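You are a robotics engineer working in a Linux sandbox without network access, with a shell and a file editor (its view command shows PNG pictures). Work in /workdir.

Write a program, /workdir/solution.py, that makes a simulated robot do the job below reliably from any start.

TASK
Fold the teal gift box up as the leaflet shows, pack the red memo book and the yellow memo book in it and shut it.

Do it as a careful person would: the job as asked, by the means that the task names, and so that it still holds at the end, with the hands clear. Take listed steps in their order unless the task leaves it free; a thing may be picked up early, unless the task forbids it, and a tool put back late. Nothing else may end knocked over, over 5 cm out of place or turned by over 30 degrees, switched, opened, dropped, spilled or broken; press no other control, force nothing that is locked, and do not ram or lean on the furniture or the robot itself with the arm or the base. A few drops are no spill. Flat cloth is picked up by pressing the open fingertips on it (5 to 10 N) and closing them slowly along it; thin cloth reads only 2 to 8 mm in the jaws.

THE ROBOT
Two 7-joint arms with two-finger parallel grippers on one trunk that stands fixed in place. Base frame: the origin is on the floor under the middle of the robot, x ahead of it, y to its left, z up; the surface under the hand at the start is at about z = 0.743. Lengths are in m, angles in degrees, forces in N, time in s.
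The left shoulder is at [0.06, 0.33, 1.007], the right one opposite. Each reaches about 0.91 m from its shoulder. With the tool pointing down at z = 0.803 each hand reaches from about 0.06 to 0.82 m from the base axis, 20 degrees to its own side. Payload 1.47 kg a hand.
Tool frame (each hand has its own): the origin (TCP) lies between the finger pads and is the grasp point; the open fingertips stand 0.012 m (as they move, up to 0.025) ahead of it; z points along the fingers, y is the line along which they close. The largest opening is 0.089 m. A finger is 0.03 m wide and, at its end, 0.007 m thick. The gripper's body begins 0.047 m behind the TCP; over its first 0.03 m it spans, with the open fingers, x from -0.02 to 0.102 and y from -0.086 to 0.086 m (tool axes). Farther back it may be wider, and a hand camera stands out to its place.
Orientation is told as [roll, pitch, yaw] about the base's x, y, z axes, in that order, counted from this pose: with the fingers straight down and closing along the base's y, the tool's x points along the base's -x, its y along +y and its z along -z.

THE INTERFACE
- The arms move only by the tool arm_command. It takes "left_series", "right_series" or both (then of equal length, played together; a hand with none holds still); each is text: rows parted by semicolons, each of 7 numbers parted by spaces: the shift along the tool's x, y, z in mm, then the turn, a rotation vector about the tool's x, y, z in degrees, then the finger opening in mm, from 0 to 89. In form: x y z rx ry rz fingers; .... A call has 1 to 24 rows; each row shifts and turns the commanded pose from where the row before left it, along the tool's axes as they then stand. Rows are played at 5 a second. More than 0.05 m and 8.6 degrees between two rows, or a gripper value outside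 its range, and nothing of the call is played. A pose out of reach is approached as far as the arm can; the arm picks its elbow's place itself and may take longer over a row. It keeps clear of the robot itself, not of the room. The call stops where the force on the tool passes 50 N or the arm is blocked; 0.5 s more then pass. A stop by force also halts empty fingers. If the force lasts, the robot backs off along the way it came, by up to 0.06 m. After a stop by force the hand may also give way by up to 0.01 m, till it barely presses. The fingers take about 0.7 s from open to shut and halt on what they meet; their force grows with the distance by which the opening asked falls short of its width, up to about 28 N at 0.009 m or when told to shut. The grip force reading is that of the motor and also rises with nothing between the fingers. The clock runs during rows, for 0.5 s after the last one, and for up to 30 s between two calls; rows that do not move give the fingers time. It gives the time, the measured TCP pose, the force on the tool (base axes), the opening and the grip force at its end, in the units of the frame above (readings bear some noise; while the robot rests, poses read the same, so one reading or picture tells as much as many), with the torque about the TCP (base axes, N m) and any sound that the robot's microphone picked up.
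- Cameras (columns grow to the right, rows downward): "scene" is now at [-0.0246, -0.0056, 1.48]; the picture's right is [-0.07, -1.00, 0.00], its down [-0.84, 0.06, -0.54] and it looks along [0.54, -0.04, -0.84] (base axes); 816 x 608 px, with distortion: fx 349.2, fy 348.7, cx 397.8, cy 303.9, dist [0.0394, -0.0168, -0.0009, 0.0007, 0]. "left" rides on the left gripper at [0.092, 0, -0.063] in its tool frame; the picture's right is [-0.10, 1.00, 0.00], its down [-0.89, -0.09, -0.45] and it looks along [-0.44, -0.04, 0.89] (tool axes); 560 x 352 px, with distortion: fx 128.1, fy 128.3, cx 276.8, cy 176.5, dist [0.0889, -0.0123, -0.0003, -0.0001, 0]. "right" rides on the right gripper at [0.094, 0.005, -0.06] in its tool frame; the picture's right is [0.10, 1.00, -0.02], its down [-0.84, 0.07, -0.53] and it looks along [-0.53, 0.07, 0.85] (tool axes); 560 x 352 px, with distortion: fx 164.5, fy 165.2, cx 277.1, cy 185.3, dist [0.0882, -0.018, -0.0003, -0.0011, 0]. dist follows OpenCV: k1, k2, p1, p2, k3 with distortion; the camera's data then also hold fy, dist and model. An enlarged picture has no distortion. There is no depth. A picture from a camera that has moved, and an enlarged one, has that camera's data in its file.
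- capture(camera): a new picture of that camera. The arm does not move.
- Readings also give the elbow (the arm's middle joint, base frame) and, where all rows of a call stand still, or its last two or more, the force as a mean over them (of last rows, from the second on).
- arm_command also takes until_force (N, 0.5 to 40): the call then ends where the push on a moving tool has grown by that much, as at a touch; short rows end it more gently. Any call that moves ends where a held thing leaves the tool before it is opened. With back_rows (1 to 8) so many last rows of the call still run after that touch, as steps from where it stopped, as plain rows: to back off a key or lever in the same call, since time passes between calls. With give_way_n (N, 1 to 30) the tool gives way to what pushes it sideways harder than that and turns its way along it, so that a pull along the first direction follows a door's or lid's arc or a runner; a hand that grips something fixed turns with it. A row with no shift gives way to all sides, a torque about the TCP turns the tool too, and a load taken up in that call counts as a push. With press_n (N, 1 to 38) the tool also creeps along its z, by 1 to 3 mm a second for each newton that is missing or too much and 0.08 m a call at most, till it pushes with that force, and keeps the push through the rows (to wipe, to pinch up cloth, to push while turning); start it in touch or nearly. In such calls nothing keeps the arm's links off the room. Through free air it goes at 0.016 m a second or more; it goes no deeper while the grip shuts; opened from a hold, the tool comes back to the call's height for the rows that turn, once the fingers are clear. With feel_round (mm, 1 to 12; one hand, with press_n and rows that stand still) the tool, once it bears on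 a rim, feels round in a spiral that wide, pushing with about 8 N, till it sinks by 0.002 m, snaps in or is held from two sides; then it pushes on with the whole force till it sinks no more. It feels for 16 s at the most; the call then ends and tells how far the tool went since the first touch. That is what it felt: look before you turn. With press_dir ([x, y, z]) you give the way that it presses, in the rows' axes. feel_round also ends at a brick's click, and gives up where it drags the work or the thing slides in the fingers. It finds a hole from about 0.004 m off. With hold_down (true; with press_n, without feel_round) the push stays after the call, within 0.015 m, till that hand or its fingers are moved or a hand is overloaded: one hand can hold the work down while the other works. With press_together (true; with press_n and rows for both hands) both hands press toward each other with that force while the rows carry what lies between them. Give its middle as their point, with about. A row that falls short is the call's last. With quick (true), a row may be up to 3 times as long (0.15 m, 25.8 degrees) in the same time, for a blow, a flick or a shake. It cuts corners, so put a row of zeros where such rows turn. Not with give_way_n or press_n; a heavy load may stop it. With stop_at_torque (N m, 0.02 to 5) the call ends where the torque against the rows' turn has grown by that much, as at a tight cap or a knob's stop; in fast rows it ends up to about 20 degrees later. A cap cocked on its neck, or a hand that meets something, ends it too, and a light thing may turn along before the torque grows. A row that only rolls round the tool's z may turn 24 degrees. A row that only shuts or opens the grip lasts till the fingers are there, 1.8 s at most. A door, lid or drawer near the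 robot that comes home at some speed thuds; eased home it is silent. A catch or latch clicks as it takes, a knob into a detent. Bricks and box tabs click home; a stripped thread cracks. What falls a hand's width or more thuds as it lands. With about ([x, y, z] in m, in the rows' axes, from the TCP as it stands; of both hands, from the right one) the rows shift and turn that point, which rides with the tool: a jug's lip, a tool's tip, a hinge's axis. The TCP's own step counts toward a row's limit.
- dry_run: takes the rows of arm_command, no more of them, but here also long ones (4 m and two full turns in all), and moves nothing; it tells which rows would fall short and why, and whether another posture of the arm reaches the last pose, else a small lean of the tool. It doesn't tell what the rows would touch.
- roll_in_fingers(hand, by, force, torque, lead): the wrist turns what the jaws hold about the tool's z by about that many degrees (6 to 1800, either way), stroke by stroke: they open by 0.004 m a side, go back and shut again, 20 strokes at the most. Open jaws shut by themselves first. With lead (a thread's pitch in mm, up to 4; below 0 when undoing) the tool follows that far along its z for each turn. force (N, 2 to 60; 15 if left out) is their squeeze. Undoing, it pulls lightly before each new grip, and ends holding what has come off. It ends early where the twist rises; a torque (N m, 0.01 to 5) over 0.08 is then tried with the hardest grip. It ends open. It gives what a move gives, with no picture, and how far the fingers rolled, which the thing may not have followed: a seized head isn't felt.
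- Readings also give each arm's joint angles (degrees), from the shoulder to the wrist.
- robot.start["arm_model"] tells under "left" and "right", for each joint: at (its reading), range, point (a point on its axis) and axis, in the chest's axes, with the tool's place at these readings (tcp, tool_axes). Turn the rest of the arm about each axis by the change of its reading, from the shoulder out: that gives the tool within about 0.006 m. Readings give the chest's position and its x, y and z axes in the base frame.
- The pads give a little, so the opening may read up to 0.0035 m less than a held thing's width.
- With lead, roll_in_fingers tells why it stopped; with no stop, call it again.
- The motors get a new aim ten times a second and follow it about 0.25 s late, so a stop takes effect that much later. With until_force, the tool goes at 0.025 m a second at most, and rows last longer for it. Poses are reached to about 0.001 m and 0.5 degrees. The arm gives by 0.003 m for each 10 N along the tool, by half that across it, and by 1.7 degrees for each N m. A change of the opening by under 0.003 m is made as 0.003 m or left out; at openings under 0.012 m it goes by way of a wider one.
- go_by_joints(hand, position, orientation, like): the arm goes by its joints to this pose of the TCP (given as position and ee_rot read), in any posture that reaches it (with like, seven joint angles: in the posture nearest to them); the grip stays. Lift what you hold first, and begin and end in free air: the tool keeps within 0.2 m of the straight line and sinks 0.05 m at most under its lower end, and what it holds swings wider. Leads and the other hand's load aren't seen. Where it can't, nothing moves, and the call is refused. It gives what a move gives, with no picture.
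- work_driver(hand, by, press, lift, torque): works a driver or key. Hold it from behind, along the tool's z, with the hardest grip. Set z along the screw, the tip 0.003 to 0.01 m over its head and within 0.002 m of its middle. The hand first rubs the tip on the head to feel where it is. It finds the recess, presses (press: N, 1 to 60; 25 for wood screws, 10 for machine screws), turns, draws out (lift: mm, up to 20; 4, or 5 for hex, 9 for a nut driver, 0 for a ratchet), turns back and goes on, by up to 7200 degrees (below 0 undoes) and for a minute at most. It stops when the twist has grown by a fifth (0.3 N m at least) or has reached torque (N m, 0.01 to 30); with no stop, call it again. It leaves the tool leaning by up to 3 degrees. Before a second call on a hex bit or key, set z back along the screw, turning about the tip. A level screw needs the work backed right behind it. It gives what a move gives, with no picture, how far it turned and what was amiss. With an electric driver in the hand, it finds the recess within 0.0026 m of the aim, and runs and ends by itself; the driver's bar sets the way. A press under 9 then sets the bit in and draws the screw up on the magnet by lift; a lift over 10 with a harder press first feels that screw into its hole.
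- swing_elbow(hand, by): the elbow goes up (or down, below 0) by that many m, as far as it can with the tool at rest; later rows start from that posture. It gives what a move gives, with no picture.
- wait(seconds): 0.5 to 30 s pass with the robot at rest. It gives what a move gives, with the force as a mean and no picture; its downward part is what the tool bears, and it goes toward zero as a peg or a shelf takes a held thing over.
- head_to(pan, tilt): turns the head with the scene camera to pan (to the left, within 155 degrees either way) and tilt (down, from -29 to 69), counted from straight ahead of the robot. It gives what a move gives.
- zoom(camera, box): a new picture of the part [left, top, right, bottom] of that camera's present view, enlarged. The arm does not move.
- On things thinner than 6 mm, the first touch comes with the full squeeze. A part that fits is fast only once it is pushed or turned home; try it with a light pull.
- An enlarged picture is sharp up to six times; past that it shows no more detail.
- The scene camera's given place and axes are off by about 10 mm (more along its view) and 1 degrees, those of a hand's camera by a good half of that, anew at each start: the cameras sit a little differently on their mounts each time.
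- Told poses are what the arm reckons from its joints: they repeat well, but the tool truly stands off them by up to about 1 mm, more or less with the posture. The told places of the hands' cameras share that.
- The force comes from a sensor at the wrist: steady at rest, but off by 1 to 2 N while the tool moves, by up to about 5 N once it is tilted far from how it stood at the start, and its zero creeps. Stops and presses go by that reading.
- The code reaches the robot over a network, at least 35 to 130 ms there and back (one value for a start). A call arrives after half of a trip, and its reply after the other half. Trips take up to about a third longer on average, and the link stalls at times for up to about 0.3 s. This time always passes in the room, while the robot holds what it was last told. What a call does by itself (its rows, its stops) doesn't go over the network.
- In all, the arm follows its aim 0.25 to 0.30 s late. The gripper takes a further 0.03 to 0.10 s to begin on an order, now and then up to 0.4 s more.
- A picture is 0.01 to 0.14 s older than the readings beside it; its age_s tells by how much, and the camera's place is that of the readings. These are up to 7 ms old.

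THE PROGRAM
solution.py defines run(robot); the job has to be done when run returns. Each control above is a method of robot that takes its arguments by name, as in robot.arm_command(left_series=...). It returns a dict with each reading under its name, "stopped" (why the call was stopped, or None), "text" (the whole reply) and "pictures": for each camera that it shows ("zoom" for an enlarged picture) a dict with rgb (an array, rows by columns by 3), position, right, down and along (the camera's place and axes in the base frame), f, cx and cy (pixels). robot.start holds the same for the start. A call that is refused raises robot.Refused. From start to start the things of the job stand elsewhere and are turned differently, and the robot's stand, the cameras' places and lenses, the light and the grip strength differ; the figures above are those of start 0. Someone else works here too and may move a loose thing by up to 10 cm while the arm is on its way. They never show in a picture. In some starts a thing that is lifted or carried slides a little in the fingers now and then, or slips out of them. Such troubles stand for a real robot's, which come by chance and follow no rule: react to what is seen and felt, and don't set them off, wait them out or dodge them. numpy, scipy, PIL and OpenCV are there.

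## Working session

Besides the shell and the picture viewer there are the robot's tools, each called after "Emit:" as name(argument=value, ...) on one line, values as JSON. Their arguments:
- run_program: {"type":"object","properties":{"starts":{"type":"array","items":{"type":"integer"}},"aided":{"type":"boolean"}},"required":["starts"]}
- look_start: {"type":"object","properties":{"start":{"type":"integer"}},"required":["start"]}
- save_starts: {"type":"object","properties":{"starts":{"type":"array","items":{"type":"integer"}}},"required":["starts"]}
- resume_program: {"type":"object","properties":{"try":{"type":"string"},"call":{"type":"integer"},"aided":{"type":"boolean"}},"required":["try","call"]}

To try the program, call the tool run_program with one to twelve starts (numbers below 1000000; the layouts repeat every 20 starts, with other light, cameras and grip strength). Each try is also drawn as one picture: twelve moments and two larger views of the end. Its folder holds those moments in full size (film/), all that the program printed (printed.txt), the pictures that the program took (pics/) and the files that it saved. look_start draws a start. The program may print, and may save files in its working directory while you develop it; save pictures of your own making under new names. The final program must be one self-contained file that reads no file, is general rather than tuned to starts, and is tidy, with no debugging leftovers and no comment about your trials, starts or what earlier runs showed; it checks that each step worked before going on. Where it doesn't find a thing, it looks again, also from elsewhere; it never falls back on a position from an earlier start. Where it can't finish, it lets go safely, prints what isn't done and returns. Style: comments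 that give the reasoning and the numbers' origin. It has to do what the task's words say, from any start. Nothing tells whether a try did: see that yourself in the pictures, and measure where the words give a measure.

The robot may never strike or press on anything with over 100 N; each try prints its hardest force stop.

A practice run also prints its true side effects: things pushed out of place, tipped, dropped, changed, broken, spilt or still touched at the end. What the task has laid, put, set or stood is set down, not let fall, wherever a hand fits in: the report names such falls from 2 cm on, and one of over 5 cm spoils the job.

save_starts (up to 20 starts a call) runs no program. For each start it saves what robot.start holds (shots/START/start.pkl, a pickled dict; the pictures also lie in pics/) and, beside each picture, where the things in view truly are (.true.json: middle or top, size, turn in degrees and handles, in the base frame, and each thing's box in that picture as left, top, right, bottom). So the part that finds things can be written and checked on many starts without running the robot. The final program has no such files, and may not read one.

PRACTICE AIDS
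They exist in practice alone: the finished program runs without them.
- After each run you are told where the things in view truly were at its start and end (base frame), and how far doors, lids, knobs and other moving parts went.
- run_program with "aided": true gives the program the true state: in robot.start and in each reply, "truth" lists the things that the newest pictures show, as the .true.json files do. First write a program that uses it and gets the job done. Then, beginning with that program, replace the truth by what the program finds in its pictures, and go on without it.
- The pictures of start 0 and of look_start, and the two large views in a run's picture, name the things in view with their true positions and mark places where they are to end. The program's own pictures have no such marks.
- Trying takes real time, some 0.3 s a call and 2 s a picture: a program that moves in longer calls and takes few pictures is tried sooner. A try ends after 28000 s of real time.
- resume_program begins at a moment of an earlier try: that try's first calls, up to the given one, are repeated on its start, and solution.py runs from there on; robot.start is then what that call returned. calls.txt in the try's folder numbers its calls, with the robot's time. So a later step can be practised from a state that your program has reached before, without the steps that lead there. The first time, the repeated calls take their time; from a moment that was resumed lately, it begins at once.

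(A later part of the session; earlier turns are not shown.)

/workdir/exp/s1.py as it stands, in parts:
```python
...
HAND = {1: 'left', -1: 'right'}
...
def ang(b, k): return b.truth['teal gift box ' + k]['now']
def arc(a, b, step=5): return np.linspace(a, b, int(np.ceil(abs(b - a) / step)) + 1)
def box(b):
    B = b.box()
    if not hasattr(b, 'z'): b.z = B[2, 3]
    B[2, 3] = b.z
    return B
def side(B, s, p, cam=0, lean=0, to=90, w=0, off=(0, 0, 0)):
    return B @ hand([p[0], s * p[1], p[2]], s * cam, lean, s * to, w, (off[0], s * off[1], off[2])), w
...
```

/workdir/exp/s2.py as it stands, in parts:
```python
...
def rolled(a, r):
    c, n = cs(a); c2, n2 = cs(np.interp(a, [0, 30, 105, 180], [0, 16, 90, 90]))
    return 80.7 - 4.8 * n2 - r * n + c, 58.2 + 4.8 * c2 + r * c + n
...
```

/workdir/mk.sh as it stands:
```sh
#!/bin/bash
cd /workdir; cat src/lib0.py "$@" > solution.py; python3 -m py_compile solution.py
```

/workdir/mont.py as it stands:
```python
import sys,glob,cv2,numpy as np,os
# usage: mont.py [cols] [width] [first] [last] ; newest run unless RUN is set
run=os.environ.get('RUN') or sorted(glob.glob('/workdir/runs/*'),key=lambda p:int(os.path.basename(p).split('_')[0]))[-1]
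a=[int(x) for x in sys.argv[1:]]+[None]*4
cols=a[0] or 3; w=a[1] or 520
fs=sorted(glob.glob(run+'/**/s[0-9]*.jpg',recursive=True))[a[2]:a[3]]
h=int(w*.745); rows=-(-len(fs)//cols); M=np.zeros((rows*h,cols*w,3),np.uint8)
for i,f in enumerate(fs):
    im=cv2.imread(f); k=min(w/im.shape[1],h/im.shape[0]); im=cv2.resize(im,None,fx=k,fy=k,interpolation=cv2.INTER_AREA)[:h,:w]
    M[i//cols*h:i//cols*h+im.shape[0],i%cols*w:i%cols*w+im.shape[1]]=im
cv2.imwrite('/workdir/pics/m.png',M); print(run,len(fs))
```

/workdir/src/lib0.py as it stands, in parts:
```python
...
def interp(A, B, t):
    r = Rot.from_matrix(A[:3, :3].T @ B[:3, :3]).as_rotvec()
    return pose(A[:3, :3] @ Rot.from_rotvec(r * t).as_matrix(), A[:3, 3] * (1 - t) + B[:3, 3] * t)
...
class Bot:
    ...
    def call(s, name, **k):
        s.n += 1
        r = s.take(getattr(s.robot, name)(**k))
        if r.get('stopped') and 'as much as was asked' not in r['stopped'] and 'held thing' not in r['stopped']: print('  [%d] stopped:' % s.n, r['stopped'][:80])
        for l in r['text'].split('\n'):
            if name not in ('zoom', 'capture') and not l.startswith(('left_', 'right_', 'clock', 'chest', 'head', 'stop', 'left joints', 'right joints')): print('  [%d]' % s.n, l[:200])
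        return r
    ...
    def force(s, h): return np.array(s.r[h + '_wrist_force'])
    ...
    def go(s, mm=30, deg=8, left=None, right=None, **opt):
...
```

Emit:
resume_program(try="044_start12", call=90, aided=true)

```text
start 12: the program ran to its end; ended at 278 s after 18 calls; force stops 0; side effects: gift box is still touched; gift box left front ear is still touched; gift box left back ear is still touched; gift box left side is still touched; picture: runs/047_start12/film.png
truly, at the start (base frame, m): teal gift box middle [0.437, 0.099, 0.736], turned -86.0 degrees; red memo book middle [0.435, -0.299, 0.753], turned -137.0 degrees; teal gift box inside top [0.441, 0.099, 0.737], turned -86.0 degrees; yellow memo book middle [0.467, -0.211, 0.753], turned -166.0 degrees; stock board middle [0.452, -0.254, 0.74], turned -19.0 degrees; teal gift box left outer wall middle [0.428, 0.208, 0.736], turned to -0.0 degrees (shut 90.0, open 0.0); teal gift box left wall top middle [0.426, 0.239, 0.736], turned to 0.0 degrees (shut 90.0, open 0.0); teal gift box left back ear middle [0.509, 0.206, 0.736], turned to 0.0 degrees (shut 90.0, open 0.0); teal gift box left front ear middle [0.349, 0.194, 0.736], turned to -0.0 degrees (shut 90.0, open 0.0); teal gift box back wall middle [0.518, 0.105, 0.736], turned to -0.0 degrees (shut 90.0, open 0.0); teal gift box front wall middle [0.355, 0.093, 0.736], turned to 0.0 degrees (shut 90.0, open 0.0); teal gift box left inner wall middle [0.424, 0.269, 0.736], turned to 0.0 degrees (shut 90.0, open 0.0); teal gift box left lid wing middle [0.594, 0.204, 0.736], turned to 0.0 degrees (shut 90.0, open 0.0); teal gift box right outer wall middle [0.445, -0.01, 0.736], turned to -0.0 degrees (shut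 90.0, open 0.0); teal gift box lid middle [0.599, 0.111, 0.736], turned to -0.0 degrees (shut 90.0, open 0.0); teal gift box right back ear middle [0.524, 0.003, 0.736], turned to 0.0 degrees (shut 90.0, open 0.0)
truly, at the end (base frame, m): teal gift box middle [0.453, 0.103, 0.736], turned -87.0 degrees; red memo book middle [0.435, -0.299, 0.753], turned -137.0 degrees; teal gift box inside top [0.457, 0.103, 0.737], turned -87.0 degrees; yellow memo book middle [0.467, -0.211, 0.753], turned -166.0 degrees; teal gift box left front ear middle [0.419, 0.179, 0.762], turned to 90.3 degrees (shut 90.0, open 0.0); teal gift box left back ear middle [0.478, 0.182, 0.762], turned to 90.4 degrees (shut 90.0, open 0.0); teal gift box left outer wall middle [0.447, 0.212, 0.736], turned to 0.0 degrees (shut 90.0, open 0.0); teal gift box left wall top middle [0.445, 0.243, 0.736], turned to -0.2 degrees (shut 90.0, open 0.0); teal gift box front wall middle [0.4, 0.1, 0.764], turned to 91.4 degrees (shut 90.0, open 0.0); teal gift box right wall top middle [0.459, -0.014, 0.783], turned to 44.8 degrees (shut 90.0, open 0.0); teal gift box left inner wall middle [0.444, 0.273, 0.736], turned to 0.4 degrees (shut 90.0, open 0.0); teal gift box back wall middle [0.505, 0.105, 0.765], turned to 91.4 degrees (shut 90.0, open 0.0); teal gift box right inner wall middle [0.458, 0.012, 0.796], turned to 60.8 degrees (shut 90.0, open 0.0); teal gift box left lid wing middle [0.519, 0.2, 0.843], turned to 0.1 degrees (shut 90.0, open 0.0); teal gift box right lid wing middle [0.53, 0.013, 0.843], turned to -1.3 degrees (shut 90.0, open 0.0); teal gift box right outer wall middle [0.458, 0.004, 0.758], turned to 51.0 degrees (shut 90.0, open 0.0)
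truly, parts that move: teal gift box left outer wall turns from 90 (shut) to 0 (open) degrees: -0 at the start, -0 to -0 on the way, 0 at the end; teal gift box left wall top turns from 90 (shut) to 0 (open) degrees: 0 at the start, -0.2 to 0 on the way, -0.2 at the end; teal gift box left back ear turns from 90 (shut) to 0 (open) degrees: 0 at the start, 0 to 90.5 on the way, 90.4 at the end; teal gift box left front ear turns from 90 (shut) to 0 (open) degrees: -0 at the start, -0 to 90.4 on the way, 90.3 at the end; teal gift box back wall turns from 90 (shut) to 0 (open) degrees: -0 at the start, -0 to 91.9 on the way, 91.4 at the end; teal gift box front wall turns from 90 (shut) to 0 (open) degrees: 0 at the start, 0 to 91.9 on the way, 91.4 at the end; teal gift box left inner wall turns from 90 (shut) to 0 (open) degrees: 0 at the start, 0 to 0.4 on the way, 0.4 at the end; teal gift box left lid wing turns from 90 (shut) to 0 (open) degrees: 0 at the start, 0 to 0.1 on the way, 0.1 at the end
94 48 [90.5, 29.2, 12.8] [ 0.2 -3.6  1.3] 0.0 23.2
95 top [90.4, 71.4, 22.7] [-0.6 -4.4 10.6] 0.0 21.6
96 dwell [89.8, 74.7, 31.9] [ 0.3 -1.8  6.8] 0.0 22.2
97 open [83.3, 65.8, 22.7] [0.6 0.1 0.8] 0.0413 0.1
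98 135 [88.2, 78.1, 56.9] [ 1.1 -1.7  2.8] 0.0307 1.2
100 160 [90.2, 78.0, 79.3] [-0.4  0.5  0.4] 0.0195 0.4
101 shut [90.2, 72.4, 107.9] [-1.2 -3.4  6.7] 0.0064 27.9
102 19 [90.3, 72.4, 107.9] [-4.5 -7.9 17.1] 0.0064 27.9
  [103] right off by 12.8 mm 0.4 deg [ -7.  -12.7  27.5]
103 14 [90.4, 72.5, 107.8] [ -7.  -12.7  27.5] 0.0064 27.5
104 open [90.3, 71.4, 88.4] [0.5 0.4 0.1] 0.0304 0.3
[108] end | F=91 B=91 RO=51 RT=45 RI=61 LFE=90 LBE=90 | 453 103 736 -87.0 0 L -5 3 30 R -0 0 -0
```

```bash
cd /workdir && cat > exp/r.py <<'E'
N0 = 96
def main(b):
    b.call('capture', camera='scene'); s = -1
    B = box(b); h = HAND[s]
    def rep(l): print(b.n, l, [ang(b, h + ' ' + k) for k in ('outer wall', 'wall top', 'inner wall')], [b.truth.get('teal gift box %s wall' % k, {}).get('now') for k in ('front', 'back')], b.force(h), b.r[h + '_gripper_width'], b.r[h + '_finger_force'])
    def G(v, z, w): return side(B, s, [-15, v, z], -180, 8, 180, w, (15, -w / 2, 0))
    def F(a):
        v, z = rolled(a, np.interp(a, [90, 160], [30, 34])); return G(v, z, np.interp(a, [100, 115], [87, 82.5]) - v)
    b.go(left=[(b.cmd['left'], 14)] * 3); rep('let go')
    b.call('wait', seconds=8); rep('dwell')
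    b.cmd[h] = G(65, 54.5, 0)[0]
    b.go(**{h: [G(65, 61, 0), G(48, 63, 0)] + [G(48, 63, w) for w in (14, 22, 30, 38, 41)]}); rep('open')
    for a0, a1 in ((90, 135), (135, 165)):
        b.go(**{h: [F(a) for a in arc(a0, a1, 6)]}, mm=10); rep(a1)
    b.go(**{h: [G(74, 20, 9)] * 3}); rep('9')
    b.go(**{h: [G(76, 20, 4)] * 4}); rep('4')
    b.go(**{h: [G(76, 12, 4)]}, mm=2); rep('down')
    b.go(**{h: [G(78.3 - 15, 22, 30)] * 3}); rep('open')
E
./mk.sh exp/s1.py exp/s2.py exp/r.py
```

```text
(no output)
```

Emit:
resume_program(try="047_start12", call=96, aided=true)

```text
start 12: the program ran to its end; ended at 291 s after 12 calls; force stops 0; side effects: gift box left front ear is still touched; gift box left back ear is still touched; gift box left side is still touched; gift box right roll is still touched; gift box right inner is still touched; picture: runs/048_start12/film.png
truly, at the start (base frame, m): teal gift box middle [0.437, 0.099, 0.736], turned -86.0 degrees; red memo book middle [0.435, -0.299, 0.753], turned -137.0 degrees; teal gift box inside top [0.441, 0.099, 0.737], turned -86.0 degrees; yellow memo book middle [0.467, -0.211, 0.753], turned -166.0 degrees; stock board middle [0.452, -0.254, 0.74], turned -19.0 degrees; teal gift box left outer wall middle [0.428, 0.208, 0.736], turned to -0.0 degrees (shut 90.0, open 0.0); teal gift box left wall top middle [0.426, 0.239, 0.736], turned to 0.0 degrees (shut 90.0, open 0.0); teal gift box left back ear middle [0.509, 0.206, 0.736], turned to 0.0 degrees (shut 90.0, open 0.0); teal gift box left front ear middle [0.349, 0.194, 0.736], turned to -0.0 degrees (shut 90.0, open 0.0); teal gift box back wall middle [0.518, 0.105, 0.736], turned to -0.0 degrees (shut 90.0,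 open 0.0); teal gift box front wall middle [0.355, 0.093, 0.736], turned to 0.0 degrees (shut 90.0, open 0.0); teal gift box left inner wall middle [0.424, 0.269, 0.736], turned to 0.0 degrees (shut 90.0, open 0.0); teal gift box left lid wing middle [0.594, 0.204, 0.736], turned to 0.0 degrees (shut 90.0, open 0.0); teal gift box right outer wall middle [0.445, -0.01, 0.736], turned to -0.0 degrees (shut 90.0, open 0.0); teal gift box lid middle [0.599, 0.111, 0.736], turned to -0.0 degrees (shut 90.0, open 0.0); teal gift box right back ear middle [0.524, 0.003, 0.736], turned to 0.0 degrees (shut 90.0, open 0.0)
truly, at the end (base frame, m): teal gift box middle [0.454, 0.067, 0.738], turned -87.0 degrees; red memo book middle [0.435, -0.299, 0.753], turned -137.0 degrees; teal gift box inside top [0.458, 0.067, 0.739], turned -87.0 degrees; yellow memo book middle [0.467, -0.211, 0.753], turned -166.0 degrees; teal gift box right inner wall middle [0.457, -0.002, 0.77], turned to 73.7 degrees (shut 90.0, open 0.0); teal gift box left outer wall middle [0.448, 0.176, 0.736], turned to 1.6 degrees (shut 90.0, open 0.0); teal gift box left front ear middle [0.412, 0.161, 0.763], turned to 44.6 degrees (shut 90.0, open 0.0); teal gift box right wall top middle [0.458, -0.01, 0.797], turned to 92.7 degrees (shut 90.0, open 0.0); teal gift box right outer wall middle [0.458, -0.013, 0.769], turned to 89.2 degrees (shut 90.0, open 0.0); teal gift box left wall top middle [0.446, 0.207, 0.736], turned to 0.2 degrees (shut 90.0, open 0.0); teal gift box right front ear middle [0.428, -0.012, 0.767], turned to 89.4 degrees (shut 90.0, open 0.0); teal gift box left back ear middle [0.486, 0.161, 0.764], turned to 55.7 degrees (shut 90.0, open 0.0); teal gift box right back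 ear middle [0.49, -0.009, 0.77], turned to 89.4 degrees (shut 90.0, open 0.0); teal gift box left inner wall middle [0.445, 0.237, 0.736], turned to 0.3 degrees (shut 90.0, open 0.0); teal gift box front wall middle [0.4, 0.065, 0.766], turned to 89.9 degrees (shut 90.0, open 0.0); teal gift box back wall middle [0.51, 0.071, 0.767], turned to 84.5 degrees (shut 90.0, open 0.0)
truly, parts that move: teal gift box left outer wall turns from 90 (shut) to 0 (open) degrees: -0 at the start, -0 to 1.6 on the way, 1.6 at the end; teal gift box left wall top turns from 90 (shut) to 0 (open) degrees: 0 at the start, -0.2 to 0.2 on the way, 0.2 at the end; teal gift box left back ear turns from 90 (shut) to 0 (open) degrees: 0 at the start, 0 to 90.5 on the way, 55.7 at the end; teal gift box left front ear turns from 90 (shut) to 0 (open) degrees: -0 at the start, -0 to 90.4 on the way, 44.6 at the end; teal gift box back wall turns from 90 (shut) to 0 (open) degrees: -0 at the start, -0 to 91.9 on the way, 84.5 at the end; teal gift box front wall turns from 90 (shut) to 0 (open) degrees: 0 at the start, 0 to 91.9 on the way, 89.9 at the end; teal gift box left inner wall turns from 90 (shut) to 0 (open) degrees: 0 at the start, 0 to 0.4 on the way, 0.3 at the end; teal gift box left lid wing turns from 90 (shut) to 0 (open) degrees: 0 at the start, 0 to 0.1 on the way, 0.1 at the end
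98 let go [89.9, 89.9, 24.5] [90.1, None] [ 0.9 -0.2  2.9] 0.0 22.8
99 dwell [89.8, 91.0, 24.2] [90.1, None] [ 1.  -0.3  2.8] 0.0 22.3
100 open [77.4, 78.5, 21.0] [90.1, None] [0.2 0.1 0.6] 0.0413 0.0
101 135 [90.5, 99.3, 31.8] [90.0, 85.2] [ 1.3 -0.5  6.4] 0.0326 1.1
  [102] right off by 12.7 mm 0.6 deg [ 0.2  7.2 13.3]
102 165 [89.7, 102.2, 38.0] [90.0, 85.6] [ 0.2  7.2 13.3] 0.0253 20.9
  [103] right off by 19.5 mm 0.9 deg [ 0.4 10.5 22.4]
103 9 [89.3, 102.5, 38.0] [90.0, 85.8] [ 0.4 10.5 22.4] 0.0253 20.8
  [104] right off by 19.4 mm 0.8 deg [ 0.2  9.8 23. ]
104 4 [89.0, 102.0, 38.9] [90.0, 86.0] [ 0.2  9.8 23. ] 0.0253 20.7
107 down [89.2, 93.4, 72.8] [89.9, 84.5] [0.7 3.7 3.5] 0.0038 0.0
108 open [89.2, 92.7, 73.7] [89.9, 84.5] [-0.1  2.8 -0.7] 0.0301 0.1
```

```bash
cd /workdir && cat src/lib0.py && cat mk.sh out.sh
```

```text
import json, time, re
class Halt(Exception): pass
import numpy as np, cv2
from scipy.spatial.transform import Rotation as Rot
DOWN = np.diag([-1.0, 1.0, -1.0])
def unit(v):
    v = np.asarray(v, float); return v / np.linalg.norm(v)
def rot(axis, deg): return Rot.from_rotvec(unit(axis) * np.radians(deg)).as_matrix()
def pose(R=np.eye(3), p=(0, 0, 0)):
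    T = np.eye(4); T[:3, :3] = R; T[:3, 3] = p; return T
def shift(x=0, y=0, z=0): return pose(p=(x, y, z))
def about(point, axis, deg):
    R = rot(axis, deg); point = np.asarray(point, float); return pose(R, point - R @ point)
inv = np.linalg.inv
X, Y, Z = np.eye(3)
def tip_ahead(w):
    y = 35.465 - (88.9 - w) / 2
    return 12 + np.sqrt(55 ** 2 - y * y) - 42.04
def tool(tip, z, x, w=0, off=(0,0,0)):
    """TCP pose with the fingertip point (plus off, tool axes) at tip."""
    z = unit(z); y = unit(np.cross(z, x)); x = np.cross(y, z)
    R = np.stack([x, y, z], 1)
    return pose(R, np.asarray(tip, float) - R @ (np.array([0, 0, tip_ahead(w)]) + off))
def interp(A, B, t):
    r = Rot.from_matrix(A[:3, :3].T @ B[:3, :3]).as_rotvec()
    return pose(A[:3, :3] @ Rot.from_rotvec(r * t).as_matrix(), A[:3, 3] * (1 - t) + B[:3, 3] * t)
def swing(R, h):
    z = R[:, 2]; ax = np.cross(-Z, z); n = np.linalg.norm(ax)
    tv = ax / n * np.arctan2(n, -z[2]) if n > 1e-9 else np.zeros(3)
    x = Rot.from_rotvec(-tv).apply(R[:, 0]); lo = -200 if h == 'left' else -160
    return np.r_[np.degrees(tv[:2]), (np.degrees(np.arctan2(x[1], x[0])) - lo) % 360 + lo]
def unswing(a):
    return Rot.from_rotvec([a[0], a[1], 0], degrees=True).as_matrix() @ rot(Z, a[2] + 180) @ DOWN
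def hand(tip, cam=0, lean=0, to=0, w=0, off=(0, 0, 0)):
    """cam: azimuth of the camera side; the body leans by lean degrees toward azimuth to."""
    R = rot(rot(Z, to) @ Y, lean) @ rot(Z, cam + 180) @ DOWN
    return pose(R, np.asarray(tip, float) - R @ (np.array([0, 0, tip_ahead(w)]) + off))
def gap(A, B):
    return np.linalg.norm(A[:3, 3] - B[:3, 3]), np.degrees(Rot.from_matrix(A[:3, :3].T @ B[:3, :3]).magnitude())
SH={'front wall':'F','back wall':'B','left outer wall':'LO','right outer wall':'RO','left wall top':'LT','right wall top':'RT','left inner wall':'LI','right inner wall':'RI','left front ear':'LFE','right front ear':'RFE','left back ear':'LBE','right back ear':'RBE','lid':'LID','left lid wing':'LW','right lid wing':'RW','tuck flap':'TK'}
N0 = 0
def cs(a): return np.cos(np.radians(a)), np.sin(np.radians(a))
class Bot:
    def __init__(s, robot):
        s.robot = robot; s.r = robot.start; s.truth = {}; s.n = 0
        s.take(robot.start)
        s.cmd = {h: s.meas(h) for h in ('left', 'right')}
        s.w = {h: min(89, s.r[h + '_gripper_width'] * 1000) for h in s.cmd}
        for h in s.w:
            if s.w[h] < 4: s.w[h] = 0
        s.n = N0
    def take(s, r):
        if 'left_position' in r: s.r = r
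        s.fresh = set()
        for t in r.get('truth') or []:
            s.truth[t['name']] = t; s.fresh.add(t['name'])
        return r
    def call(s, name, **k):
        s.n += 1
        r = s.take(getattr(s.robot, name)(**k))
        if r.get('stopped') and 'as much as was asked' not in r['stopped'] and 'held thing' not in r['stopped']: print('  [%d] stopped:' % s.n, r['stopped'][:80])
        for l in r['text'].split('\n'):
            if name not in ('zoom', 'capture') and not l.startswith(('left_', 'right_', 'clock', 'chest', 'head', 'stop', 'left joints', 'right joints')): print('  [%d]' % s.n, l[:200])
        return r
    def meas(s, h):
        return pose(Rot.from_euler('xyz', s.r[h + '_ee_rot'], degrees=True).as_matrix() @ DOWN, np.array(s.r[h + '_position']) * 1000)
    def force(s, h): return np.array(s.r[h + '_wrist_force'])
    def box(s):
        b = s.truth['teal gift box']
        return pose(rot(Z, b['yaw'] + 90), np.array(b['centre']) * 1000 - [0, 0, 1])
    def steps(s, h, way, mm, deg):
        out = []; A, wa = s.cmd[h], s.w[h]
        for item in way:
            B, wb = item if isinstance(item, tuple) else (item, wa)
            sa, sb = swing(A[:3, :3], h), swing(B[:3, :3], h)
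            d = gap(A, B)[0]; n = max(1, int(np.ceil(max(d / mm, np.linalg.norm(sb - sa) / deg) - 1e-6)))
            while True:
                seg = [(pose(unswing(sa + (sb - sa) * t), A[:3, 3] * (1 - t) + B[:3, 3] * t), wa + (wb - wa) * t) for t in np.arange(n + 1) / n]
                if max(gap(p[0], q[0])[1] for p, q in zip(seg, seg[1:])) < 8.5: break
                n += 1
            out += seg[1:]
            A, wa = B, wb
        return out
    def go(s, mm=30, deg=8, left=None, right=None, **opt):
        ways = {h: s.steps(h, w if isinstance(w, list) else [w], mm, deg) for h, w in (('left', left), ('right', right)) if w is not None}
        n = max(map(len, ways.values()))
        for w in ways.values(): w += [w[-1]] * (n - len(w))
        i = 0
        while i < n:
            k = {}
            for h, w in ways.items():
                rows = []; A = s.cmd[h]
                for B, wb in w[i:i + 24]:
                    D = inv(A) @ B
                    rv = Rot.from_matrix(D[:3, :3]).as_rotvec(degrees=True)
                    if np.linalg.norm(rv) > 8.55 or np.linalg.norm(D[:3,3]) > 49.5:
                        f = min(8.55 / (np.linalg.norm(rv)+1e-9), 49.5 / (np.linalg.norm(D[:3,3])+1e-9)); D = interp(np.eye(4), D, f); rv = rv * f
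                    rv = rv.round(1); D = pose(Rot.from_rotvec(rv, degrees=True).as_matrix(), D[:3, 3].round(1))
                    rows.append(' '.join('%.1f' % v for v in (*D[:3, 3], *rv, wb))); A = A @ D
                s.cmd[h], s.w[h] = A, wb
                k[h + '_series'] = '; '.join(rows)
            r = s.call('arm_command', **k, **opt)
            if 'out of reach' in r['text']: s.fail('reach %s' % [s.r[h + '_joint angles'] for h in ways])
            if r['stopped'] or 'press_n' in opt:
                for h in ways: s.cmd[h] = s.meas(h)
            if r['stopped']:
                if 'as much as was asked' in r['stopped']: break
                if 'held thing' not in r['stopped']: s.fail(r['stopped'])
                m = re.search(r'row (\d+)', r['stopped']); i = min(n - 1, i + max(0, int(m.group(1)) - 1)) if m else min(n - 1, i + 23); continue
            for h in ways:
                d, a = gap(s.cmd[h], s.meas(h))
                if d > 12 or a > 3: print('  [%d] %s off by %.1f mm %.1f deg' % (s.n, h, d, a), s.force(h))
            i += 24
        return r
    def fail(s, why):
        s.snap('FAIL', half=300); raise Halt(why)
    from_meas = False
    def tip(s, h, B=np.eye(4), off=(0, 0, 0)):
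        return (inv(B) @ s.meas(h) @ np.r_[np.array([0, 0, tip_ahead(s.r[h + '_gripper_width'] * 1000)]) + off, 1])[:3].round(1)
    def hold(s, h, n=12):
        d = s.cmd[h][:3, :3].T @ -Z
        return s.go(**{h: [s.cmd[h]] * 4}, press_n=n, hold_down=True, press_dir=[float(v) for v in d])
    def free(s, h, dz=20):
        s.cmd[h] = s.meas(h); s.go(**{h: shift(z=dz) @ s.cmd[h]}, mm=10); s.cmd[h] = s.meas(h)
    def touch(s, h, d, dist, f=2):
        return s.go(**{h: shift(*(unit(d) * dist)) @ s.cmd[h]}, mm=1.5, until_force=f)['stopped']
    def snap(s, label, at=None, half=190, cam='scene'):
        c = s.robot.start['pictures'].get('scene') if cam == 'scene' and not hasattr(s, 'sc') else getattr(s, 'sc', None)
        if c is None or cam != 'scene':
            c = s.call('capture', camera=cam)['pictures'][cam]
        if cam == 'scene': s.sc = c
        at = s.box()[:3, 3] + [30, 0, 30] if at is None else np.asarray(at)[:3]
        P = at / 1000 - c['position']; z = P @ c['along']
        u, v = P @ c['right'] / z * c['f'] + c['cx'], P @ c['down'] / z * c['f'] + c['cy']; a = half / 1000 / z * c['f']
        H, W = c['rgb'].shape[:2]
        r = s.call('zoom', camera=cam, box=[int(max(0, u - a)), int(max(0, v - a * .75)), int(min(W, u + a)), int(min(H, v + a * .75))])
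        im = r['pictures']['zoom']['rgb'][:, :, ::-1].copy()
        cv2.putText(im, '%d %s' % (s.n, label), (8, 30), 0, 1, (0, 255, 255), 2)
        cv2.imwrite('s%03d.jpg' % s.n, im)
        s.say(label)
    def say(s, label=''):
        b = s.truth.get('teal gift box', {})
        print('[%d] %s |' % (s.n, label), ' '.join('%s=%.0f' % (v, s.truth['teal gift box ' + k]['now']) for k, v in SH.items() if 'teal gift box ' + k in s.fresh and abs(s.truth['teal gift box ' + k]['now']) > 1.4), '|', *[round(v*1000) for v in b.get('centre',[])], b.get('yaw'), b.get('tilt'), 'L %.0f %.0f %.0f' % tuple(s.force('left')), 'R %.0f %.0f %.0f' % tuple(s.force('right')))

def run(robot):
    b = Bot(robot)
    try: main(b)
    except Halt as e: print('HALT', e)
#!/bin/bash
cd /workdir; cat src/lib0.py "$@" > solution.py; python3 -m py_compile solution.py
#!/bin/bash
cd /workdir; d=$(ls -d runs/* | sort -t/ -k2 -n | tail -1); python3 -c "
s=open('$d/printed.txt').read(); print(s[:max(0,len(s)-1850)])"; python3 mont.py "$@"
```

```bash
cd /workdir && cat exp/s1.py exp/s2.py exp/r.py; ls; ls tries 2>/dev/null | tail -5
```

```text
np.set_printoptions(precision=1, suppress=True)
HAND = {1: 'left', -1: 'right'}
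def up(b, h, dz): return shift(z=dz) @ b.cmd[h]
def ang(b, k): return b.truth['teal gift box ' + k]['now']
def arc(a, b, step=5): return np.linspace(a, b, int(np.ceil(abs(b - a) / step)) + 1)
def box(b):
    B = b.box()
    if not hasattr(b, 'z'): b.z = B[2, 3]
    B[2, 3] = b.z
    return B
def side(B, s, p, cam=0, lean=0, to=90, w=0, off=(0, 0, 0)):
    return B @ hand([p[0], s * p[1], p[2]], s * cam, lean, s * to, w, (off[0], s * off[1], off[2])), w
def hold_at(b, s, u, v, n=36, lean=55, w=70, high=60):
    B = box(b); h = HAND[s]; H = lambda z: side(B, s, [u, v, z], -90, lean, w=w, off=(-15, 0, 0))
    b.go(**{h: [H(high), H(8)]}); b.touch(h, -Z, 15); b.hold(h, n)
def pry(b, h, e, az, length, push, top):
    B = box(b); d = np.array([*cs(az), 0]); hinge = np.array([*e, 0]) + length * d; off = (15, 0, 0)
    L = lambda r, z, lean=2: (B @ hand(hinge - r * d + z * Z, cam=az, lean=lean, to=az, off=off), 0)
    b.go(**{h: [L(length + 7, 50), L(length + 7, 6)]}); b.touch(h, -Z, 15); z0 = b.tip(h, B, off)[2] - .9
    def P(a):
        c, s = cs(a); r = length - np.interp(a, [0, 15, 30, 50, 80], [push, push - .5, 3.7, 4.7, 12])
        return L(r * c + s, z0 + r * s, np.interp(a, [2, 16, 60, 90], [2, -15, -15, 0]))
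    S = L(length + 5, z0)
    b.go(**{h: [S, P(0), L(length - push, 9), L(length + 5, 9), S, P(0)]}, mm=2.5); b.say('first')
    b.go(**{h: [P(a) for a in arc(0, 24, 2)]}, mm=4); b.say('24')
    b.go(**{h: [P(a) for a in arc(24, top)]}, mm=6); b.say('top')
    b.go(**{h: [L(length + 10, 40), L(length + 10, 80)]}); b.say('rest')
def walls(b):
    b.go(left=side(box(b), 1, [-120, 50, 150]))
    hold_at(b, -1, 5, 66, w=0, high=150)
    pry(b, 'left', (-110.3, -25), 0, 56.7, 6, 72)
    B = box(b); G = lambda u, z, w=0: side(B, 1, [u, 30, z], -90, w=w)
    b.go(left=[G(-80, 70, 70), G(-80, 20, 70)])
    b.go(left=[G(-47 - w / 2, 20, w) for w in arc(70, 13)] + [G(-53.6, 20)] * 4); b.say('pinch')
    b.free('right'); hold_at(b, -1, 200, 55, w=0, high=20, n=34, lean=45)
    def A(a, pre=1):
        c, s = cs(a); r = 107.2 - pre * np.interp(a, [0, 8, 30, 90], [0, 3, 2, 0]); lean = np.interp(a, [80, 140], [0, 20])
        return side(B, 1, [53.6 - r * c, 30, r * s], -90, lean, 0, off=(0, 0, 20))
    for a0, a1 in ((0, 40), (40, 147)):
        b.go(left=[A(a) for a in arc(a0, a1, 4)]); b.say('flip')
    b.call('wait', seconds=8); b.snap('over')
    b.go(left=[A(a, 0) for a in arc(147, 88)]); b.free('right'); b.go(right=[side(B, -1, [200, 230, 100], -90, 40), side(B, -1, [160, 260, 120], -90, 40)]); b.say('free')
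    b.go(left=[A(a, 0) for a in arc(88, 0, 4)]); b.snap('down')
    b.go(right=side(B, -1, [0, 260, 120], -90, 40))
    hold_at(b, -1, 0, 175, w=80, high=50, lean=40)
    b.go(left=[G(-53.6, 20, 20)] * 2 + [G(-75, 25, 50), G(-75, 80, 50)]); b.say('open')
def crease(b):
    B = box(b); e = -1
    def F(a):
        c, s = cs(a); d = 15 * abs(s) + 3 * abs(c)
        return side(B, 1, [e * (53.6 + 42 * c + d * s), 40, 42 * s - d * c], 0, 52, 100)
    b.go(left=[side(B, 1, [-120, 55, 80], 0, 52), side(B, 1, [-120, 55, 30], 0, 52), F(45)])
    b.go(left=[F(a) for a in arc(45, 148)], mm=6); b.call('wait', seconds=8); b.say('over')
    b.go(left=[F(a) for a in arc(140, 65, 10)]); b.snap('rel')
def ear(b, s, e):
    B = box(b); h = HAND[s]
    def E(a, r=33):
        c, n = cs(a); yaw = np.interp(a, [60, 150], [0, 20 if e > 0 else 0])
        return side(B, s, [e * (55 - r * n + 16 * np.clip(3 * c, -1, 1)), 78.3 + r * c + 3, 13], yaw, 52, 90 + yaw)
    out = lambda u, z=40: side(B, s, [u, 150, z], 0, 52)
    b.go(**{h: [out(e * 85), E(-15)]})
    b.go(**{h: [E(a) for a in arc(-15, 145, 8)]}, mm=7); b.call('wait', seconds=4); b.say('ear')
    b.go(**{h: [E(a) for a in arc(140, 60, 20)] + [out(0, 20), out(0)]})
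def walls2(b):
    crease(b); b.go(left=side(box(b), 1, [-95, 150, 40], 0, 52)); ear(b, 1, -1); ear(b, 1, 1)
    hold_at(b, 1, 0, 175, w=80, high=50, lean=40); b.free('right', 40)
    b.go(right=side(box(b), -1, [0, 160, 60], 0, 52))
    ear(b, -1, -1); ear(b, -1, 1)
def flap(b, s):
    B = box(b); h = HAND[s]; off = (15, 0, 0)
    L = lambda v, z, lean=-2: side(B, s, [np.interp(z, [25, 60], [43, -15]) if s < 0 else np.interp(z, [25, 60], [0, -15]), v, z], -90, lean, off=off)
    b.go(**{h: [L(205, 50), L(205, 6)]}); b.touch(h, -Z, 15); z0 = b.tip(h, B, off)[2] - .9
    def P(a):
        c, n = cs(a); r = 55.2 - np.interp(a, [0, 15, 30], [5, 4.5, 3.7])
        return L(142.8 + r * c + n, z0 + r * n, np.interp(a, [2, 16], [-2, 15]))
    def Q(a):
        c, n = cs(a); r = np.interp(a, [11, 20, 45, 85], [110.5, 107, 98, 85])
        return L(80.7 + r * c + n, r * n, np.interp(a, [11, 16, 45, 90], [15, 45, 45, 15]))
    def F(a): return L(*rolled(a, 8), 15)
    S = L(203, z0)
    b.go(**{h: [S, P(0), L(193, 9), L(203, 9), S, P(0)]}, mm=2.5); 
    b.go(**{h: [P(a) for a in arc(0, 24, 2)]}, mm=4); 
    b.go(**{h: [Q(a) for a in arc(11, 20, 2)] + [Q(a) for a in arc(20, 100, 5)]}, mm=10); 
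    b.call('wait', seconds=4); b.say('up')
    b.go(**{h: [L(175, 80, 15)]}); 
def rolled(a, r):
    c, n = cs(a); c2, n2 = cs(np.interp(a, [0, 30, 105, 180], [0, 16, 90, 90]))
    return 80.7 - 4.8 * n2 - r * n + c, 58.2 + 4.8 * c2 + r * c + n
def ears_hold(b):
    B = box(b)
    W = lambda u, v: side(B, -1, [u, v, 110], 0, 52)
    b.go(right=[W(20, 190), W(150, 190), W(150, 100)]); b.go(right=W(84, 100), mm=8); 
    b.free('left', 40)
    d = np.array([-cs(20)[1], 0, cs(20)[0]])
    G = lambda k, w: side(B, 1, np.array([-11, 78.3, 2]) + k * d, -180, 20, 180, w, (15, 0, 0))
    b.go(left=[side(B, 1, [-60, 170, 100], -180, 20, 180, 50), G(75, 50), G(11, 50)])
    b.go(left=[G(11, w) for w in arc(50, 14, 6)] + [G(11, 0)] * 4); b.snap('pinch'); print(b.r['left_gripper_width'])
    b.go(right=[W(100, 100), W(100, 190), W(30, 210)])
    b.go(left=G(2, 0), mm=2); b.hold('left', 30); b.snap('held'); print(b.tip('left', B, (15, 0, 0)))



def roll(b, s):
    B = box(b); h = HAND[s]
    def rep(l): print(b.n, l, [ang(b, h + ' ' + k) for k in ('outer wall', 'wall top', 'inner wall')], b.force(h), b.r[h + '_gripper_width'], b.r[h + '_finger_force'])
    def G(v, z, w): return side(B, s, [-15, v, z], -180, 8, 180, w, (15, -w / 2, 0))
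    def C(a):
        v, z = rolled(a, np.interp(a, [50, 90], [10, 15.5])); return G(v + 4.6, z, 0)
    def F(a):
        v, z = rolled(a, np.interp(a, [90, 160], [30, 34])); return G(v, z, np.interp(a, [100, 115], [87, 82.5]) - v)
    b.go(**{h: [side(B, s, [-40, 230, 130], 0, 30), G(220, 110, 0), G(200, 90, 0), G(170, 62, 0)]})
    b.go(**{h: [C(a) for a in arc(0, 48, 8)]}, mm=15); rep('48')
    b.go(**{h: [C(a) for a in arc(48, 90, 8)] + [G(65, 54.5, 0)]}, mm=3); rep('top'); b.call('wait', seconds=10); rep('dwell')
    b.go(**{h: [G(65, 63, 0), G(48, 68, 0)] + [G(48, 68, w) for w in (14, 22, 30, 38, 41)]}); rep('open')
    for a0, a1 in ((80, 135), (135, 160)):
        b.go(**{h: [F(a) for a in arc(a0, a1, 6)]}, mm=10); rep(a1)
    b.go(**{h: [G(77.8, 24, 1)] * 3}); rep('shut')
    for z in (19, 14): b.go(**{h: G(77.8, z, 1)}, mm=2); rep(z)
    b.go(**{h: [G(77.8, 22, 1)] + [G(78.3 - 15, 22, 30)] * 3}); rep('open')
def lid_back(b):
    B = box(b)
    W = lambda u, v, z: side(B, -1, [u, v, z], 0, 52, off=(15, 0, 0))
    b.go(right=[W(40, 190, 130), W(40, 90, 130)] + [W(53.6 + 70 * cs(a)[1], 90, 57.7 + 70 * cs(a)[0]) for a in arc(0, 42, 7)]); b.call('wait', seconds=3); b.snap('back')
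    b.go(right=[W(45, 90, 130), W(45, 190, 130)]); b.snap('rest')
N0 = 96
def main(b):
    b.call('capture', camera='scene'); s = -1
    B = box(b); h = HAND[s]
    def rep(l): print(b.n, l, [ang(b, h + ' ' + k) for k in ('outer wall', 'wall top', 'inner wall')], [b.truth.get('teal gift box %s wall' % k, {}).get('now') for k in ('front', 'back')], b.force(h), b.r[h + '_gripper_width'], b.r[h + '_finger_force'])
    def G(v, z, w): return side(B, s, [-15, v, z], -180, 8, 180, w, (15, -w / 2, 0))
    def F(a):
        v, z = rolled(a, np.interp(a, [90, 160], [30, 34])); return G(v, z, np.interp(a, [100, 115], [87, 82.5]) - v)
    b.go(left=[(b.cmd['left'], 14)] * 3); rep('let go')
    b.call('wait', seconds=8); rep('dwell')
    b.cmd[h] = G(65, 54.5, 0)[0]
    b.go(**{h: [G(65, 61, 0), G(48, 63, 0)] + [G(48, 63, w) for w in (14, 22, 30, 38, 41)]}); rep('open')
    for a0, a1 in ((90, 135), (135, 165)):
        b.go(**{h: [F(a) for a in arc(a0, a1, 6)]}, mm=10); rep(a1)
    b.go(**{h: [G(74, 20, 9)] * 3}); rep('9')
    b.go(**{h: [G(76, 20, 4)] * 4}); rep('4')
    b.go(**{h: [G(76, 12, 4)]}, mm=2); rep('down')
    b.go(**{h: [G(78.3 - 15, 22, 30)] * 3}); rep('open')
__pycache__
arm.py
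exp
geo0.py
mk.sh
mont.py
out.sh
pics
rect0.py
runs
shots
solution.py
src
start0
top.py
```

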